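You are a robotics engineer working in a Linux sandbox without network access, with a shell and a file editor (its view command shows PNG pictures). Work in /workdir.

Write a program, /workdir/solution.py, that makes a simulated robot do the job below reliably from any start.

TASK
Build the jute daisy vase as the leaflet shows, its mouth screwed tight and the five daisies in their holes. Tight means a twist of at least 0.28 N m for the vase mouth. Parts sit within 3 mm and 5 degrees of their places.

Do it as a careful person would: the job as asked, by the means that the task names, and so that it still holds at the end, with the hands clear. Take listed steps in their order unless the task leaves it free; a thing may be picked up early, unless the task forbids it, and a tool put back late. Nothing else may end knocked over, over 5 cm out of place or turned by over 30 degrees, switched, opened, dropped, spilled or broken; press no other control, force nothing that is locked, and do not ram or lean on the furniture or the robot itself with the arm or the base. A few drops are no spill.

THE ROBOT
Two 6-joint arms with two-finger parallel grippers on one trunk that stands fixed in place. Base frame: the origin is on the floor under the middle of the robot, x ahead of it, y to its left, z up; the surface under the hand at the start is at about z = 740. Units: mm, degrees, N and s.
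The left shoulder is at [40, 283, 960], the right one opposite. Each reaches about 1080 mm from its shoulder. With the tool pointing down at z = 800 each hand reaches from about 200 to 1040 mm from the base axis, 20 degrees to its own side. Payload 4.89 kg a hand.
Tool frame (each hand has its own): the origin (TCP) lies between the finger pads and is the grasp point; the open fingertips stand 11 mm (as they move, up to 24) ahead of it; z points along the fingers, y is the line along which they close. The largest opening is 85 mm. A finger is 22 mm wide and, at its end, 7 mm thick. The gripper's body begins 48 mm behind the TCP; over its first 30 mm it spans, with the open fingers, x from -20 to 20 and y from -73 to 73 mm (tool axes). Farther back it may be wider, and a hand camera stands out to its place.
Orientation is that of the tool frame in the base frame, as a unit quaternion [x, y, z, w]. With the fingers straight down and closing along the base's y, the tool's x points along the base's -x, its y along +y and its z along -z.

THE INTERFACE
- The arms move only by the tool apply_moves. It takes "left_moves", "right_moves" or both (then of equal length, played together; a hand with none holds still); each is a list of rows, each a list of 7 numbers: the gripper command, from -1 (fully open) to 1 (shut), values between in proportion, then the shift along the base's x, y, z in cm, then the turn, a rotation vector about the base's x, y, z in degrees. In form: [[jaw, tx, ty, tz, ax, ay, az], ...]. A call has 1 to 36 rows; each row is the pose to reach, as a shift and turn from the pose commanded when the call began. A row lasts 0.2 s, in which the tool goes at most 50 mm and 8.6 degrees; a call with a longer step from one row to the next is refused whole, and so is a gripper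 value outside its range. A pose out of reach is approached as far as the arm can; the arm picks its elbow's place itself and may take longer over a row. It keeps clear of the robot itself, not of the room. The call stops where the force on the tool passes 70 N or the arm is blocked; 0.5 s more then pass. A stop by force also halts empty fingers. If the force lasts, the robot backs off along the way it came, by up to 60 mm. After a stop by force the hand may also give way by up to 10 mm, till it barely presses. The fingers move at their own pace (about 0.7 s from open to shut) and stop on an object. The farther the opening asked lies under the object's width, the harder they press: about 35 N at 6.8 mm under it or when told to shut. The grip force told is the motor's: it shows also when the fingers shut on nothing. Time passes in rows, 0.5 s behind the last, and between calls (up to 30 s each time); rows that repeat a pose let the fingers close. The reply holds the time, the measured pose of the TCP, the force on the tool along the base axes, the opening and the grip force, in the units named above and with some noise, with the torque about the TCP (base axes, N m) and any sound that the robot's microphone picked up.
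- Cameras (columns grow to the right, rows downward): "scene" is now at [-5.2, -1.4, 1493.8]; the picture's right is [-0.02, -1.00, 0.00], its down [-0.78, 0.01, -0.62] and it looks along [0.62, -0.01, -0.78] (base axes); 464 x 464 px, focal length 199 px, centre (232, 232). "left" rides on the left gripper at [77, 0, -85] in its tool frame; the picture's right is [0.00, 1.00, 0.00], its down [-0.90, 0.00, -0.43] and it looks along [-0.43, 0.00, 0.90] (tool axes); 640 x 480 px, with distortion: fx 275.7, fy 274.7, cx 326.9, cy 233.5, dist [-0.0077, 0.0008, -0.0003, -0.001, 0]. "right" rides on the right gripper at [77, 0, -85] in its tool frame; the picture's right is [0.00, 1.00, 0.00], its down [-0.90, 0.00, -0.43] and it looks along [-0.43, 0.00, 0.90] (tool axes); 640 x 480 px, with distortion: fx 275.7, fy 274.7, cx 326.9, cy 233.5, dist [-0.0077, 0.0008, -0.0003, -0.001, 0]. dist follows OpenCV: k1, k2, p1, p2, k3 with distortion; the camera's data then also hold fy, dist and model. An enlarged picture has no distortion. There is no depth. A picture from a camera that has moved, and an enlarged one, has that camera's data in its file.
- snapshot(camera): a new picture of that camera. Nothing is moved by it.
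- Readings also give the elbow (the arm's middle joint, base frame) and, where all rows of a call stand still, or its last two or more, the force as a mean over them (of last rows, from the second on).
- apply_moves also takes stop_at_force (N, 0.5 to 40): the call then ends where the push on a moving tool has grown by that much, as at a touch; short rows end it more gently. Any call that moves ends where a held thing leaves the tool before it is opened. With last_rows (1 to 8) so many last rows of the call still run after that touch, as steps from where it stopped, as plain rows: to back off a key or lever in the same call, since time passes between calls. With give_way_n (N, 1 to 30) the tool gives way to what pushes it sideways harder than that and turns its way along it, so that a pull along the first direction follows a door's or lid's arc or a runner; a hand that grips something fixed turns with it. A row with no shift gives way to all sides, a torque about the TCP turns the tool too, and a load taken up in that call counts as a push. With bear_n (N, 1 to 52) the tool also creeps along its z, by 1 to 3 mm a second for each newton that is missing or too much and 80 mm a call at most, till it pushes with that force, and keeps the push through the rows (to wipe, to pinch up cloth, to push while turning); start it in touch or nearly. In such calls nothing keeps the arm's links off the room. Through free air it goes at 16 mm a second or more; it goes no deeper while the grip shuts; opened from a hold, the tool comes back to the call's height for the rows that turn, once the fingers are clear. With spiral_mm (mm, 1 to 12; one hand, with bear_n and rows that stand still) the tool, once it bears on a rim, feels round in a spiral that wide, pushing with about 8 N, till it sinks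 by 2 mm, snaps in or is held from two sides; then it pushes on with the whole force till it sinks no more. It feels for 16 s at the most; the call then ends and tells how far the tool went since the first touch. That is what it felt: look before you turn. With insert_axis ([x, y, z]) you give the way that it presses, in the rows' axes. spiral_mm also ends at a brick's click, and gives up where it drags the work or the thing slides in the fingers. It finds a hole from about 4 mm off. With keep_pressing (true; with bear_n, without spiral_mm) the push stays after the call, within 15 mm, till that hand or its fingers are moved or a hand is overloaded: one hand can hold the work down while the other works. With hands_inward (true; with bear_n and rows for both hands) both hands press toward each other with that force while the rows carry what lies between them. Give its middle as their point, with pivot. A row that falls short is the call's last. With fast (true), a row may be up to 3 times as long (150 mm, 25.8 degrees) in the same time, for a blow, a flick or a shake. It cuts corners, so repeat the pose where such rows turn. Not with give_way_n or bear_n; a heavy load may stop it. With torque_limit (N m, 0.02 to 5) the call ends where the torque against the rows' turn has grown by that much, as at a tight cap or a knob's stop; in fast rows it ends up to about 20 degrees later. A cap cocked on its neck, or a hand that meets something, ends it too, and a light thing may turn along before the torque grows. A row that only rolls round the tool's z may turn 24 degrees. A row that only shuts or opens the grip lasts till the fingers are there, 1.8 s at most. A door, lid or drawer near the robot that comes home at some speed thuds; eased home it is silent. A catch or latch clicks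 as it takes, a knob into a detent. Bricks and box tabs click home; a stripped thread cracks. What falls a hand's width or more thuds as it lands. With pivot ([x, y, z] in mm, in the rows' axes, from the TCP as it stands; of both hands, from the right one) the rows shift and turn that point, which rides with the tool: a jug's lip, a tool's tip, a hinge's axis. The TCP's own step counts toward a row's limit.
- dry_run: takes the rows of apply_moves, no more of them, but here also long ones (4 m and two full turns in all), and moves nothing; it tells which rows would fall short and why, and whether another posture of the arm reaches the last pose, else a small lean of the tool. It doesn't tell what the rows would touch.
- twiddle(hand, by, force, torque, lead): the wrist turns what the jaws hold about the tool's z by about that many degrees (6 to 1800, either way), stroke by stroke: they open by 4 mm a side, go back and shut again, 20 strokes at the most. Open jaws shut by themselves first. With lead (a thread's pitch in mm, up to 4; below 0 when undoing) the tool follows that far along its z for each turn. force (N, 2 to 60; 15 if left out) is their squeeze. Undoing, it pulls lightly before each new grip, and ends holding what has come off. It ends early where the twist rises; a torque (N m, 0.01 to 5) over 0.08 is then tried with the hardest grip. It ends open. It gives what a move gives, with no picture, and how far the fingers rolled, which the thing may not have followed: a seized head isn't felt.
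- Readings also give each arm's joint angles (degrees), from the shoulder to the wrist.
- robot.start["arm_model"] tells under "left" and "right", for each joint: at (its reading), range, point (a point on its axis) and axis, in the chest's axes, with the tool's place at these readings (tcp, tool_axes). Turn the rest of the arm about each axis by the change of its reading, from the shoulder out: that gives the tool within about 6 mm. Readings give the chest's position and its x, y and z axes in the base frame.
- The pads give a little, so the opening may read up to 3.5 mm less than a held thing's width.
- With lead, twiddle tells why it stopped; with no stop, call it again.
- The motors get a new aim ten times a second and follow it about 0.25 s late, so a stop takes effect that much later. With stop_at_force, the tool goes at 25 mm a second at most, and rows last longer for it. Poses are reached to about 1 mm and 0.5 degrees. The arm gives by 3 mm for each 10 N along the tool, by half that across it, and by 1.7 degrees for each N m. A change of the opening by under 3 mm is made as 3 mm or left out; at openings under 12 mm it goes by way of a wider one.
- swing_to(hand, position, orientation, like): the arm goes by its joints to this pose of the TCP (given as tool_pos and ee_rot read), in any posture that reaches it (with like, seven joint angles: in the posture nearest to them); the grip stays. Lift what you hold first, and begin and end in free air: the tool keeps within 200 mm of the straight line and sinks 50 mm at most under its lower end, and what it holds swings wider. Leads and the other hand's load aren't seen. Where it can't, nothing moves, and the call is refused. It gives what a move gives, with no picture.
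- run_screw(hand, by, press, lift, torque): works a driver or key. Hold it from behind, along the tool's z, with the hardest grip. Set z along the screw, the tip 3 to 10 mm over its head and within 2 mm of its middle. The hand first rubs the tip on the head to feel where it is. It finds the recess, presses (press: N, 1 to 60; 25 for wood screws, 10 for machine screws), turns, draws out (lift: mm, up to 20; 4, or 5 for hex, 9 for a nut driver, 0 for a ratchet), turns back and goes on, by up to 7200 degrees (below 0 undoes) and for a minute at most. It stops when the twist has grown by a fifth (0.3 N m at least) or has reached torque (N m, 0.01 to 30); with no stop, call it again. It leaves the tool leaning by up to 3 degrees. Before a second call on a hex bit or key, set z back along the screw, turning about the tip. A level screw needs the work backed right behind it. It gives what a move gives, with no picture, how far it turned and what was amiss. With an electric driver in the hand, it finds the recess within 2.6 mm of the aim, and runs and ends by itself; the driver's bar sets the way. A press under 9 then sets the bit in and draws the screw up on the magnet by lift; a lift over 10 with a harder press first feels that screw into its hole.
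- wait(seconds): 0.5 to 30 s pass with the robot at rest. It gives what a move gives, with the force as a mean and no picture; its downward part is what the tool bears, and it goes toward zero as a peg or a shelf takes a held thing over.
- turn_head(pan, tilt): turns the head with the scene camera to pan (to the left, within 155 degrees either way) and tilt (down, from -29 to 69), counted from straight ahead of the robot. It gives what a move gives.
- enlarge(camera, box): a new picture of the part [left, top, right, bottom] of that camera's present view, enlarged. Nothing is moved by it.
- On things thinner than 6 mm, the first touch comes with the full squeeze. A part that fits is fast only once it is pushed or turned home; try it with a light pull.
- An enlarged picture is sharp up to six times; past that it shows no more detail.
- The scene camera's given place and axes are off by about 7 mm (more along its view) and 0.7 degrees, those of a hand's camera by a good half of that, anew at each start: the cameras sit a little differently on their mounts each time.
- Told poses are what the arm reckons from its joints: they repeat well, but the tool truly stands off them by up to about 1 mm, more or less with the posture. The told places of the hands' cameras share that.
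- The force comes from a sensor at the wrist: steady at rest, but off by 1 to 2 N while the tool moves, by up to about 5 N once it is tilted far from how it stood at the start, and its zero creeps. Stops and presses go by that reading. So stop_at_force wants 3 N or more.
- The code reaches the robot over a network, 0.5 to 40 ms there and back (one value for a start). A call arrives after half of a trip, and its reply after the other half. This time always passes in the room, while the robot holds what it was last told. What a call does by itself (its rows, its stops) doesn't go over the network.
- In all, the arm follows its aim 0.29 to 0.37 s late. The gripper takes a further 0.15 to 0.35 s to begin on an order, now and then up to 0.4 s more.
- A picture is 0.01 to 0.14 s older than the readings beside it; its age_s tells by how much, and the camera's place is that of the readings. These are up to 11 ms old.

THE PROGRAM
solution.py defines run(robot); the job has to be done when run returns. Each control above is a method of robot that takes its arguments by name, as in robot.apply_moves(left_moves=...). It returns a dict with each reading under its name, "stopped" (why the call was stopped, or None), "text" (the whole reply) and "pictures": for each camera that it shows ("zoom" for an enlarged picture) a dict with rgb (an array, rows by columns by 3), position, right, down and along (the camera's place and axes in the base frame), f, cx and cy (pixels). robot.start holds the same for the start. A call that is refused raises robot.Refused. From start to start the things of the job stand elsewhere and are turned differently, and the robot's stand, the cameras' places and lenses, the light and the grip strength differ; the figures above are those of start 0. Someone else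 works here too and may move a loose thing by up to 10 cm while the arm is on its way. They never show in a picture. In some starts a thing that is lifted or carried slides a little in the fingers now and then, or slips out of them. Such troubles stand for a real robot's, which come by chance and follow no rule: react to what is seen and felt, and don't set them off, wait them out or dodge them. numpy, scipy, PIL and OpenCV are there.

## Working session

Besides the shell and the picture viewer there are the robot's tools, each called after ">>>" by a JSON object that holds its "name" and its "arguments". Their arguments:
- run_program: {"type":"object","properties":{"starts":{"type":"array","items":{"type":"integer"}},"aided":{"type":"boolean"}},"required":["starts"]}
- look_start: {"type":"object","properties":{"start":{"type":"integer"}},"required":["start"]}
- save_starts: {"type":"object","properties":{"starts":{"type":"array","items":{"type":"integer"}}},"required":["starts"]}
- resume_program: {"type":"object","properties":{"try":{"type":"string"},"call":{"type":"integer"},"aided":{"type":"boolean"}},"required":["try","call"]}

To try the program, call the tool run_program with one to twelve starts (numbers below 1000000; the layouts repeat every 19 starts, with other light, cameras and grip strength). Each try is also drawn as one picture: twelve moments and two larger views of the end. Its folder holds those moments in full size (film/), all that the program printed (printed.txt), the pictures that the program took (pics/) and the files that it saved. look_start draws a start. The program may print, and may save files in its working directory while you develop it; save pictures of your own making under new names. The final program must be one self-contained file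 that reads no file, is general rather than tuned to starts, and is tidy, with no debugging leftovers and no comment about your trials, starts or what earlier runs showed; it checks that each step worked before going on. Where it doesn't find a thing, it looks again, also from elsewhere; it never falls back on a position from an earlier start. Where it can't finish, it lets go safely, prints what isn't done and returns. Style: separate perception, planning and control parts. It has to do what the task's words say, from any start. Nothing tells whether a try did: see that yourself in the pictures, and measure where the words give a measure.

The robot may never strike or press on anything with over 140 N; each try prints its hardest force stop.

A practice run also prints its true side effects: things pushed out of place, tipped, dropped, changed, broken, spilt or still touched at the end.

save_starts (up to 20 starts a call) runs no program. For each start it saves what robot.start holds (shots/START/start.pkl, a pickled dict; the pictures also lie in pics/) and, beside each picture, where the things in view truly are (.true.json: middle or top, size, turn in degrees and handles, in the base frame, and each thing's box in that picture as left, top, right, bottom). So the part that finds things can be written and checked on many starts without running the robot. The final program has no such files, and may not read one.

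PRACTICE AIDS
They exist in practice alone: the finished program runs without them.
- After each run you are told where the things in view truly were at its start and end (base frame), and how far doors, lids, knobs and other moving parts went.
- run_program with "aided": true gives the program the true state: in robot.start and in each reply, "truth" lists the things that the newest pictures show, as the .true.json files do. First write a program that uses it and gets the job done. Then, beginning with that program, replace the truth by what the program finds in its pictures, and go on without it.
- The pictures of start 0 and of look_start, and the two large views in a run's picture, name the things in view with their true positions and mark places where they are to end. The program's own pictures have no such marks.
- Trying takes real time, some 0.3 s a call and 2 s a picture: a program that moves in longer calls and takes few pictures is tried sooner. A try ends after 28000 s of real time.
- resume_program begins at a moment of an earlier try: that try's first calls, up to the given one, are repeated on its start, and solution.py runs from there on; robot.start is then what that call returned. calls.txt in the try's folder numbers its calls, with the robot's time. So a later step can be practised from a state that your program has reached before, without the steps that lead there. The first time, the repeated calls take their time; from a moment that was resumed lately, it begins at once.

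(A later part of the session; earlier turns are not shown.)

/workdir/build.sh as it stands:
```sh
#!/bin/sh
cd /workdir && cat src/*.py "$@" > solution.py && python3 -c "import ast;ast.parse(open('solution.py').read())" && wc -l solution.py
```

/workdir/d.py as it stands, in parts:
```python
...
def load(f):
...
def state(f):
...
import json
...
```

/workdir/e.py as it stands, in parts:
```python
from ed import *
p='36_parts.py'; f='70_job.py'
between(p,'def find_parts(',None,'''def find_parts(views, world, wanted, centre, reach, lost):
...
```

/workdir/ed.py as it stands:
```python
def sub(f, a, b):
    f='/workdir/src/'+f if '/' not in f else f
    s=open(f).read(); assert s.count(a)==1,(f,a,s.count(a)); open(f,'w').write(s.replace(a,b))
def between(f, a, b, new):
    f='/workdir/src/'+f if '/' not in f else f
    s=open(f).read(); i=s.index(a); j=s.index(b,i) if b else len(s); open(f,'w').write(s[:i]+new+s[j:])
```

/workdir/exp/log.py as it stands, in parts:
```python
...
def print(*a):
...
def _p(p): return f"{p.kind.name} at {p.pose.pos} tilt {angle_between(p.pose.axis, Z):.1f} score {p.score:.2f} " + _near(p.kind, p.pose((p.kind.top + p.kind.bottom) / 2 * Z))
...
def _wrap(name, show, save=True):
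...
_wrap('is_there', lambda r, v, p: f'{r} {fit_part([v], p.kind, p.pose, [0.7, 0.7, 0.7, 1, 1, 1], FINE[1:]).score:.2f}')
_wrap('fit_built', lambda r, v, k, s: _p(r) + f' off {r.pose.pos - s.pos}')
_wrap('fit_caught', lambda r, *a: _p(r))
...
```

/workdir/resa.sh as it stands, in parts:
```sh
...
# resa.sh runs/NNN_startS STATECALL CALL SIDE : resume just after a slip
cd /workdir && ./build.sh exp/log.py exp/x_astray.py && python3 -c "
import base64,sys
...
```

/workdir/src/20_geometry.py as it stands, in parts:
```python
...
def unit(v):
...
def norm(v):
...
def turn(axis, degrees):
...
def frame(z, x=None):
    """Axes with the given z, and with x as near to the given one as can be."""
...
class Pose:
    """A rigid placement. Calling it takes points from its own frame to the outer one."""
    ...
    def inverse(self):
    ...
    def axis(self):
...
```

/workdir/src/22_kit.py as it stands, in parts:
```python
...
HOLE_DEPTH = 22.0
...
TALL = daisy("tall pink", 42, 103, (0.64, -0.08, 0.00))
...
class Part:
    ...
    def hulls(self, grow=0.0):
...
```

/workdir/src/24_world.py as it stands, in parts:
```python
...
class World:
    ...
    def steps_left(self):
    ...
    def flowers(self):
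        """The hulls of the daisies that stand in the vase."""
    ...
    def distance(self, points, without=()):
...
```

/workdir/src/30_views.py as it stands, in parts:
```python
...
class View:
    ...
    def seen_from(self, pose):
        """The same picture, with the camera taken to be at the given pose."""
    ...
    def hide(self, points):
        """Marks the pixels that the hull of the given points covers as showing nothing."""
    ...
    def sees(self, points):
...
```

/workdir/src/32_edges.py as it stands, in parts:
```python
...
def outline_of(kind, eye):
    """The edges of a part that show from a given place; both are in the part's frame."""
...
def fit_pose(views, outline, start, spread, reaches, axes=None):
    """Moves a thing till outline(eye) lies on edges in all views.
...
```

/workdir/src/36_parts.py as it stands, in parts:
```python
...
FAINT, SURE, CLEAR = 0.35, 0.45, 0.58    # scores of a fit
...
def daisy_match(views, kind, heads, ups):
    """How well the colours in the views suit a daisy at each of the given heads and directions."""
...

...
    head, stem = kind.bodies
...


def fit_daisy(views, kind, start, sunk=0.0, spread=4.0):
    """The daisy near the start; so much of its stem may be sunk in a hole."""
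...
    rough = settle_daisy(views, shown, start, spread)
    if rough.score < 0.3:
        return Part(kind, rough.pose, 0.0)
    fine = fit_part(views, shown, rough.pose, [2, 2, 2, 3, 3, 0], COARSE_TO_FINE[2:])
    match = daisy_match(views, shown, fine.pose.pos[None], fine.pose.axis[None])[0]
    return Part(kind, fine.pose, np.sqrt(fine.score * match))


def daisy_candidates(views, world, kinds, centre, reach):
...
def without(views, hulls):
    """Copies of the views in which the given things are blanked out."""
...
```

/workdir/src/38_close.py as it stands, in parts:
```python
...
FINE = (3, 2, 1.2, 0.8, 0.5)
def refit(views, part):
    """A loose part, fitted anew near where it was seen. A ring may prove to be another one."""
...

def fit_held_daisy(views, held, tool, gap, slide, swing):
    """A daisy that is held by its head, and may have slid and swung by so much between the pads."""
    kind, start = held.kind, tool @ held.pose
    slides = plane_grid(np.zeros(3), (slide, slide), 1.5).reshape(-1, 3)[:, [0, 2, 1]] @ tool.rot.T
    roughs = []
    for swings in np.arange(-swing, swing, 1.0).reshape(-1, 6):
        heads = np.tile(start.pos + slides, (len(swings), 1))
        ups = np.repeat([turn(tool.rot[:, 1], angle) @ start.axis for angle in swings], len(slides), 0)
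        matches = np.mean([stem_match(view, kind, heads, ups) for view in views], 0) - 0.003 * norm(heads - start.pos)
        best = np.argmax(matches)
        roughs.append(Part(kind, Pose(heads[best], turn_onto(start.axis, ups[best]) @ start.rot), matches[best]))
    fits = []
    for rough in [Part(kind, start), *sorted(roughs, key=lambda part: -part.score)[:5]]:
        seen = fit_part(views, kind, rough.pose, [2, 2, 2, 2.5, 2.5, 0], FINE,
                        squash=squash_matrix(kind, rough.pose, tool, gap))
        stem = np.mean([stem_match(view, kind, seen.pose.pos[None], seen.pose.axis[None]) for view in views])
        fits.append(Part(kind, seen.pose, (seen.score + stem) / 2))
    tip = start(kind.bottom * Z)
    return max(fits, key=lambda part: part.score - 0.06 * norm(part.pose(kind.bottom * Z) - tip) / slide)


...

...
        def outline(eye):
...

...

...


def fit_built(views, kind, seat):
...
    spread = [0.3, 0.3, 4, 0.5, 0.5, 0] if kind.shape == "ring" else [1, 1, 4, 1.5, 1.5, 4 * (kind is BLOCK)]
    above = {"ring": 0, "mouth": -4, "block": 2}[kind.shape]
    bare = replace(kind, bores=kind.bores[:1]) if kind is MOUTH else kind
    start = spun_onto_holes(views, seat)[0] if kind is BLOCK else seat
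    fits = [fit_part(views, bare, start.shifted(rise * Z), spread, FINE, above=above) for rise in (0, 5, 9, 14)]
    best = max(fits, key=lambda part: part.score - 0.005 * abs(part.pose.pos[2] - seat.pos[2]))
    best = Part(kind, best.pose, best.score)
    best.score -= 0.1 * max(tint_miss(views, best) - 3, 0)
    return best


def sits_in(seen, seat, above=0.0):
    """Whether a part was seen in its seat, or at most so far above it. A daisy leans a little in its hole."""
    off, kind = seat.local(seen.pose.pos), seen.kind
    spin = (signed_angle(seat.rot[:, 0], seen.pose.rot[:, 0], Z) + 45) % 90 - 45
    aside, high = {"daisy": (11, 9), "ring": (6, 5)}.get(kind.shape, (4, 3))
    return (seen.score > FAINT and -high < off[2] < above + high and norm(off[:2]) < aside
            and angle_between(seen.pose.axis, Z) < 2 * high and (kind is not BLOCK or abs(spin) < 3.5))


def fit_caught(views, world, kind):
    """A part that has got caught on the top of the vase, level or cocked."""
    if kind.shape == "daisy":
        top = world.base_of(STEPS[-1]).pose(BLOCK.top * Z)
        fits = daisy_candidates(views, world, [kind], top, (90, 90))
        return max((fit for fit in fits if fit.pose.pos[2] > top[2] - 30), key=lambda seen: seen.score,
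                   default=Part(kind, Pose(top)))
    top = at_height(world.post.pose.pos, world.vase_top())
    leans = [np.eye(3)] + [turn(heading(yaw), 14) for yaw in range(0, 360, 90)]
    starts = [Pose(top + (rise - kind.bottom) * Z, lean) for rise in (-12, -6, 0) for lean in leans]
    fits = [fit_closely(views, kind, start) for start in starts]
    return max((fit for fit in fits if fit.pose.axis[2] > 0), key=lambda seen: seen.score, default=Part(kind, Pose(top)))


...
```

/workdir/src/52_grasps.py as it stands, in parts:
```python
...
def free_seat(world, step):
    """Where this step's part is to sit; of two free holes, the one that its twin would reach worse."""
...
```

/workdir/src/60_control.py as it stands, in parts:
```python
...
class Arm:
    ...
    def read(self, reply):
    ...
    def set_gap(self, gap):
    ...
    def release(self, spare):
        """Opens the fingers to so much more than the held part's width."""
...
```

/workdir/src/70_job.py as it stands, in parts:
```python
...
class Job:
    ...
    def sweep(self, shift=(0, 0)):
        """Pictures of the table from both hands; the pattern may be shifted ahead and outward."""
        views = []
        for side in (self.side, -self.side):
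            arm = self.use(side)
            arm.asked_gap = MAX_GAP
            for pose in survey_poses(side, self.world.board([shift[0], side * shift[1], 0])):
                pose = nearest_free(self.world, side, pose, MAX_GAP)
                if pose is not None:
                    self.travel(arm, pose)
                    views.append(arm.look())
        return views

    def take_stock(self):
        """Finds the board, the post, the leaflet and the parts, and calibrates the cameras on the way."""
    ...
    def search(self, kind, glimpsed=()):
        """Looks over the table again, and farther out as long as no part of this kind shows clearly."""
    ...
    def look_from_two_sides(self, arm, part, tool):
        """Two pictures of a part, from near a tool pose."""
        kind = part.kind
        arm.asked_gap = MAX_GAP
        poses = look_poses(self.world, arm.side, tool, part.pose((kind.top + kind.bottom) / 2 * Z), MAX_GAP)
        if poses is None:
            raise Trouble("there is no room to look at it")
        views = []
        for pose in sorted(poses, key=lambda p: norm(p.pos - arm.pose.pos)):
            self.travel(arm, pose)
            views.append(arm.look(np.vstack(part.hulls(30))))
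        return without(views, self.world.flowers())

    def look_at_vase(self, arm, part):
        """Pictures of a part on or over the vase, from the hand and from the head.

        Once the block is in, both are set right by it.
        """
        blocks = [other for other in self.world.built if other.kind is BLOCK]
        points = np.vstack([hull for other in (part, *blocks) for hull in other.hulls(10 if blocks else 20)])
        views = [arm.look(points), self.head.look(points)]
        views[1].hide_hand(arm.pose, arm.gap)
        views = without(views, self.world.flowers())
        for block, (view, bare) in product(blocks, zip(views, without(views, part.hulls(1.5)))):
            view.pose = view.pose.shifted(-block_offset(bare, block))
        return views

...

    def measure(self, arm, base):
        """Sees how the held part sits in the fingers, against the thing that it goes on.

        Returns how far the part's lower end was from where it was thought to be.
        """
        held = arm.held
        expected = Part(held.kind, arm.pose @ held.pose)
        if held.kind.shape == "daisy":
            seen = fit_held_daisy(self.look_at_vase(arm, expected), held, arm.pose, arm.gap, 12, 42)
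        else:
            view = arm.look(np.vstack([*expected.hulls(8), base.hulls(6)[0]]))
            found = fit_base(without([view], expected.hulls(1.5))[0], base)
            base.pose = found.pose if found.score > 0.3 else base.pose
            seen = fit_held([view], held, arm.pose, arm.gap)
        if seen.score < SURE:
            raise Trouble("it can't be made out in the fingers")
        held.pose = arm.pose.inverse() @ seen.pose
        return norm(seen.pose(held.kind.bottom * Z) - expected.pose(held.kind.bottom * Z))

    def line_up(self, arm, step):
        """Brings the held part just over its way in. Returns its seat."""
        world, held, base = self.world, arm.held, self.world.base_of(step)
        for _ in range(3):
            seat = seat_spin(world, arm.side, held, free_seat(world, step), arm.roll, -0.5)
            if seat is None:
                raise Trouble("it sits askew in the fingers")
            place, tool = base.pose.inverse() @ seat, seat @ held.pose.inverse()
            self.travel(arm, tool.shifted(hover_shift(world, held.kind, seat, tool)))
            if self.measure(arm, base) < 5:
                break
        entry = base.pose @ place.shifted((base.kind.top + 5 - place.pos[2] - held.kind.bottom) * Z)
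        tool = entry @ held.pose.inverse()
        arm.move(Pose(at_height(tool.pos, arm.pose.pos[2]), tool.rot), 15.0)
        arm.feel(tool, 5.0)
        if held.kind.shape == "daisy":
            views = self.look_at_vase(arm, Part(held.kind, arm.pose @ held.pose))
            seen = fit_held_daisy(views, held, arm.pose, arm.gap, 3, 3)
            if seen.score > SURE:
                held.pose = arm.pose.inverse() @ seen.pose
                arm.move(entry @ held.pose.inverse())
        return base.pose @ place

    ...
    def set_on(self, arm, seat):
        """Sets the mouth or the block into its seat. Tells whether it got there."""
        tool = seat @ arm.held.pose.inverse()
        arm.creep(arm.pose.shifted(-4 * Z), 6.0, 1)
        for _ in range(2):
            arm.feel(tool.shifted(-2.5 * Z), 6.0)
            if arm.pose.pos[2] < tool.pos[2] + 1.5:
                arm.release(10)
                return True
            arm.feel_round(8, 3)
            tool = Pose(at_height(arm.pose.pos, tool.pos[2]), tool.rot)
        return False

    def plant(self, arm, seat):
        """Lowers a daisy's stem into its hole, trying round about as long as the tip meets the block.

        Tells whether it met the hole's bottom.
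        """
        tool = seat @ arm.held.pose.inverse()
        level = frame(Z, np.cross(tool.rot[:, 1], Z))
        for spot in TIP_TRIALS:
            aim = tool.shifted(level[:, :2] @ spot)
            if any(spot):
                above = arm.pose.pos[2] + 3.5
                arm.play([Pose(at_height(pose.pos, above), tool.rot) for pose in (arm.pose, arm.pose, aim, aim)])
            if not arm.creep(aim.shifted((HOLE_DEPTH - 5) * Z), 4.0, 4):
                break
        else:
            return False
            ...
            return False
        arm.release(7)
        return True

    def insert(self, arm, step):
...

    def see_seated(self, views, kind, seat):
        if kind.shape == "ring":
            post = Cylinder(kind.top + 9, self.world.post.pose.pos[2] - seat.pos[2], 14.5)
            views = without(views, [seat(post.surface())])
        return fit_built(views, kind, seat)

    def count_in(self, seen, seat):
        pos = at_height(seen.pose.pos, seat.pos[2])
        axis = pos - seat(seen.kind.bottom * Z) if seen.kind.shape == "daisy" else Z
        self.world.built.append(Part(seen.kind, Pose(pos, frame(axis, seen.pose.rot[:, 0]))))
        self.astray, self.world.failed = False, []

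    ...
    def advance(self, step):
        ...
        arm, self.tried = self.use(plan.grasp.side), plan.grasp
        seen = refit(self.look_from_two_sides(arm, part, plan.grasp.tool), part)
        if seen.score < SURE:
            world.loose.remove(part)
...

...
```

```bash
cd /workdir && export OMP_NUM_THREADS=1 && python3 - <<'E'
from ed import *
f='38_close.py'
sub(f,'''def fit_built(views, kind, seat):
    """A part that should sit in its seat, but may have stuck higher up."""
    if kind.shape == "daisy":
        return fit_daisy(views, kind, seat, HOLE_DEPTH, 2.0)
''','''def fit_planted(views, kind, seat, others):
    """A daisy that should stand in its hole, where it can only lean. Other parts may hide some of it."""
    shown, pivot = sunk_in(kind, HOLE_DEPTH), (kind.bottom + HOLE_DEPTH / 2) * Z

    def fit_from(start):
        def outline(eye):
            rows = outline_of(shown, eye + pivot) - np.pad(pivot, (0, 9))
            sight = start(rows[:, None, :3] + unit(eye - rows[:, :3])[:, None] * np.linspace(2, 70, 35)[:, None])
            return rows[np.all([other.distance(sight).min(1) > 1.5 for other in others], 0)]

        pose, score = fit_pose(views, outline, start, [0.2, 0.2, 0.7, 1.2, 1.2, 0], FINE[1:])
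        return Part(kind, pose @ Pose(-pivot), score)

    leans = [turn(X, a) @ turn(Y, b) for a, b in product((-3, 0, 3), repeat=2)]
    return max((fit_from(Pose(seat(pivot), lean)) for lean in leans), key=lambda part: part.score)


def fit_built(views, kind, seat):
    """A round part that should sit in its seat, but may have stuck higher up."""
''')
f='36_parts.py'
sub(f,'''def fit_daisy(views, kind, start, sunk=0.0, spread=4.0):
    """The daisy near the start; so much of its stem may be sunk in a hole."""
    head, stem = kind.bodies
    shown = replace(kind, bodies=(head, replace(stem, low=stem.low + sunk)))
''','''def sunk_in(kind, depth):
    """What shows of a daisy that has so much of its stem in a hole."""
    head, stem = kind.bodies
    return replace(kind, bodies=(head, replace(stem, low=stem.low + depth)))


def fit_daisy(views, kind, start, sunk=0.0, spread=4.0):
    """The daisy near the start; so much of its stem may be sunk in a hole."""
    shown = sunk_in(kind, sunk)
''')
E
cat > t.py <<'E'
from d import *
import re
def cases():
    for r in sorted(glob.glob('runs/027*')+glob.glob('runs/03[01]*')):
        states=sorted(glob.glob(r+'/s[0-9]*.pkl'))
        for f in sorted(glob.glob(r+'/*fit_built*')):
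            n=int(re.search(r'/d(\d+)',f).group(1))
            a,res,t=load(f)
            if a[1].shape!='daisy': continue
            w=state([s for s in states if int(re.search(r'/s(\d+)',s).group(1))<n][-1])
            views,kind,seat=a
            for v in views:
                m=v.seen_from(v.pose); m.valid[:]=1
                for h in w.flowers(): m.hide(h)
                v.valid=np.maximum(v.valid,cv2.dilate(1-m.valid,np.ones((9,9))))
            there=any(norm(x['centre']-seat((kind.top+kind.bottom)/2*Z))<8 for x in t if x['name'].startswith(kind.name.split()[0]))
            yield f,views,kind,seat,w,res,there
P,A=[],[]
def both(views,kind,seat,built):
    p=fit_planted(views,kind,seat,built)
    m=daisy_match(views,sunk_in(kind,HOLE_DEPTH),p.pose.pos[None],p.pose.axis[None])[0]
    return p,(kind.name[:2],round(float(p.score),2),round(float(m),2))
for f,views,kind,seat,w,res,there in cases():
    p,s=both(views,kind,seat,w.built)
    (P if there else A).append(s+(('real',len(views)) if not there else ()))
    if there:
        w.built.append(p)
        if w.steps_left():
            st=w.steps_left()[0]; se=free_seat(w,st)
            if all(v.sees(se.pos[None])[0] for v in views): A.append(both(views,st.kind,se,w.built)[1])
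print('present',sorted(P,key=lambda s:s[1]*s[2])[:14],len(P)); print('absent',sorted(A,key=lambda s:-s[1]*s[2])[:12],len(A)); print([a for a in A if len(a)>3], max(a[1] for a in A), min(a[1] for a in P))
E
python3 t.py
```

```text
present [('ta', 0.55, 0.27), ('mi', 0.66, 0.31), ('ta', 0.6, 0.44), ('ta', 0.65, 0.43), ('ta', 0.55, 0.51), ('mi', 0.55, 0.51), ('ta', 0.53, 0.56), ('mi', 0.65, 0.48), ('ta', 0.57, 0.55), ('ta', 0.68, 0.48), ('ta', 0.64, 0.53), ('sh', 0.59, 0.58), ('mi', 0.57, 0.61), ('mi', 0.68, 0.52)] 45
absent [('sh', 0.31, 0.36), ('sh', 0.28, 0.31), ('mi', 0.25, 0.34), ('mi', 0.22, 0.33), ('mi', 0.21, 0.32), ('mi', 0.18, 0.29), ('mi', 0.18, 0.27), ('mi', 0.13, 0.36), ('mi', 0.18, 0.26), ('mi', 0.15, 0.29), ('mi', 0.3, 0.14, 'real', 3), ('mi', 0.19, 0.22)] 30
[('mi', 0.3, 0.14, 'real', 3), ('sh', 0.2, 0.05, 'real', 3), ('sh', 0.26, 0.05, 'real', 3), ('sh', 0.21, 0.02, 'real', 3), ('mi', 0.32, 0.11, 'real', 3)] 0.32 0.53
```

```bash
cd /workdir && export OMP_NUM_THREADS=1 && python3 - <<'E'
from ed import *
f='38_close.py'
sub(f,'''    aside, high = {"daisy": (11, 9), "ring": (6, 5)}.get(kind.shape, (4, 3))
    return (seen.score > FAINT and''','''    least, aside, high = {"daisy": (0.42, 9, 4), "ring": (FAINT, 6, 5)}.get(kind.shape, (FAINT, 4, 3))
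    return (seen.score > least and''')
sub(f,'''        fits = daisy_candidates(views, world, [kind], top, (90, 90))''','''        fits = daisy_candidates(without(views, world.flowers()), world, [kind], top, (90, 90))''')
sub(f,'''def fit_held_daisy(views, held, tool, gap, slide, swing):''','''def fit_held_daisy(views, held, tool, gap, slide, swing):''')
f='70_job.py'
sub(f,'''        return without(views, self.world.flowers())

    def look_at_vase''','''        return views

    def look_at_vase''')
sub(f,'''        views = without(views, self.world.flowers())
        for block, (view, bare) in product(blocks, zip(views, without(views, part.hulls(1.5)))):
''','''        for block, (view, bare) in product(blocks, zip(views, without(views, part.hulls(1.5) + self.world.flowers()))):
''')
sub(f,'''            seen = fit_held_daisy(self.look_at_vase(arm, expected), held, arm.pose, arm.gap, 12, 42)
''','''            seen = self.see_held_daisy(arm, 12, 42)
''')
sub(f,'''            views = self.look_at_vase(arm, Part(held.kind, arm.pose @ held.pose))
            seen = fit_held_daisy(views, held, arm.pose, arm.gap, 3, 3)
''','''            seen = self.see_held_daisy(arm, 3, 3)
''')
sub(f,'''    def measure(self, arm, base):''','''    def see_held_daisy(self, arm, slide, swing):
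        views = self.look_at_vase(arm, Part(arm.held.kind, arm.pose @ arm.held.pose))
        return fit_held_daisy(without(views, self.world.flowers()), arm.held, arm.pose, arm.gap, slide, swing)

    def measure(self, arm, base):''')
sub(f,'''        seen = refit(self.look_from_two_sides(arm, part, plan.grasp.tool), part)
''','''        seen = refit(without(self.look_from_two_sides(arm, part, plan.grasp.tool), world.flowers()), part)
''')
sub(f,'''    def see_seated(self, views, kind, seat):
        if kind.shape == "ring":
''','''    def see_seated(self, views, kind, seat):
        if kind.shape == "daisy":
            return fit_planted(views, kind, seat, self.world.built)
        if kind.shape == "ring":
''')
sub(f,'''        axis = pos - seat(seen.kind.bottom * Z) if seen.kind.shape == "daisy" else Z
''','''        axis = seen.pose.axis if seen.kind.shape == "daisy" else Z
''')
sub(f,'''        tool = seat @ arm.held.pose.inverse()
        level = frame(Z, np.cross(tool.rot[:, 1], Z))
''','''        kind, tool = arm.held.kind, seat @ arm.held.pose.inverse()
        level = frame(Z, np.cross(tool.rot[:, 1], Z))
''')
sub(f,'''        arm.release(7)
        return True
''','''        arm.release(12 if kind is TALL else 7)
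        if kind is TALL:    # it leans too far if it settles in a corner of its hole, so the pads centre it once more
            for spare in (1, 12):
                arm.set_gap(2 * kind.radius + spare)
        return True
''')
s=open('exp/log.py').read()
s=s.replace("_wrap('fit_built', lambda r, v, k, s: _p(r) + f' off {r.pose.pos - s.pos}')","for _n in ('fit_built', 'fit_planted'): _wrap(_n, lambda r, v, k, s, *a: _p(r) + f' off {r.pose.pos - s.pos}')")
open('exp/log.py','w').write(s)
E
./build.sh exp/log.py; grep -h "fit_built" runs/027*/log.txt runs/030*/log.txt | grep -v daisy | sed -e 's/.*fit_built \([a-z]* [a-z]*\) .*score \([-0-9.]*\).*/\1 \2/' | sort -k1,2 -k3n | awk '{k=$1" "$2; a[k]=a[k]" "$3} END{for(k in a) print k":"a[k]}'; grep -h "refit\|fit_held" runs/027*/log.txt runs/030*/log.txt | sed -e 's/.*\(refit\|fit_held_daisy\|fit_held\) \([a-z]* [a-z]*\) .*score \([-0-9.]*\).*/\1 \2 \3/' | sort -k1,3 -k4n | awk '{k=$1" "$2" "$3; if(n[k]++<5) a[k]=a[k]" "$4} END{for(k in a) print k":"a[k], "n="n[k]}' | sort;  grep -h is_there runs/027*/log.txt runs/030*/log.txt | awk '{print $5}' | sort -n | head -12 | tr '\n' ' '
```

```text
2306 solution.py
red ring: -0.05 0.61 0.72 0.72 0.74 0.76 0.77 0.77 0.84 0.85 0.85 0.85 0.89
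beige ring: -0.16 0.44 0.68 0.70 0.70 0.77 0.78 0.82 0.83 0.83 0.84 0.86
stem block: 0.08 0.13 0.71 0.73 0.73 0.84 0.91 0.91 0.92 0.97 0.98
purple ring: 0.65 0.72 0.72 0.72 0.73 0.74 0.75 0.75 0.78 0.83 0.83
green ring: 0.63 0.69 0.71 0.74 0.78 0.80 0.80 0.82 0.83 0.84 0.85 0.88
cream ring: 0.68 0.68 0.73 0.74 0.76 0.78 0.81 0.81 0.85 0.85 0.91 0.95
vase mouth: 0.61 0.66 0.68 0.69 0.69 0.71 0.73 0.74 0.79 0.80 0.81
fit_held beige ring: 0.77 0.79 0.88 0.90 0.91 n=11
fit_held cream ring: 0.86 0.86 0.87 0.88 0.91 n=12
fit_held green ring: 0.82 0.87 0.90 0.91 0.91 n=12
fit_held purple ring: 0.88 0.89 0.90 0.92 0.92 n=11
fit_held red ring: 0.90 0.91 0.91 0.92 0.92 n=12
fit_held stem block: 0.93 0.95 0.96 0.96 0.98 n=9
fit_held vase mouth: 0.84 0.85 0.88 0.90 0.90 n=11
fit_held_daisy middling white: 0.57 0.58 0.59 0.60 0.60 n=62
fit_held_daisy short red: 0.50 0.51 0.52 0.52 0.52 n=65
fit_held_daisy tall pink: 0.66 0.66 0.71 0.71 0.72 n=16
refit beige ring: 0.79 0.80 0.82 0.82 0.82 n=13
refit cream ring: 0.73 0.78 0.81 0.82 0.82 n=12
refit green ring: 0.81 0.82 0.84 0.84 0.84 n=13
refit middling white: 0.63 0.68 0.71 0.72 0.73 n=26
refit purple ring: 0.82 0.82 0.82 0.83 0.87 n=12
refit red ring: 0.76 0.82 0.82 0.82 0.83 n=13
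refit short red: 0.44 0.69 0.70 0.70 0.70 n=45
refit stem block: 0.95 0.97 0.97 0.98 0.98 n=11
refit tall pink: 0.69 0.72 0.75 0.77 0.78 n=12
refit vase mouth: 0.79 0.83 0.86 0.86 0.87 n=11
0.02 0.03 0.68 0.69 0.70 0.70 0.70 0.70 0.70 0.71 0.72 0.72 
```

```bash
cd /workdir && grep -h "fit_built beige" runs/027*/log.txt runs/030*/log.txt | grep 'score 0.44'; sed -i 's/fit_built/fit_\\(built\\|planted\\)/' /dev/null
```

```text
[124 196]   fit_built beige ring at [774.82 105.61 829.68] tilt 0.7 score 0.44 err [ 0.82 -0.39 -1.32] true tilt 0 yaw 41.0 off [-0.05 -0.03 -1.32] (0.1s)
sed: couldn't edit /dev/null: not a regular file
```

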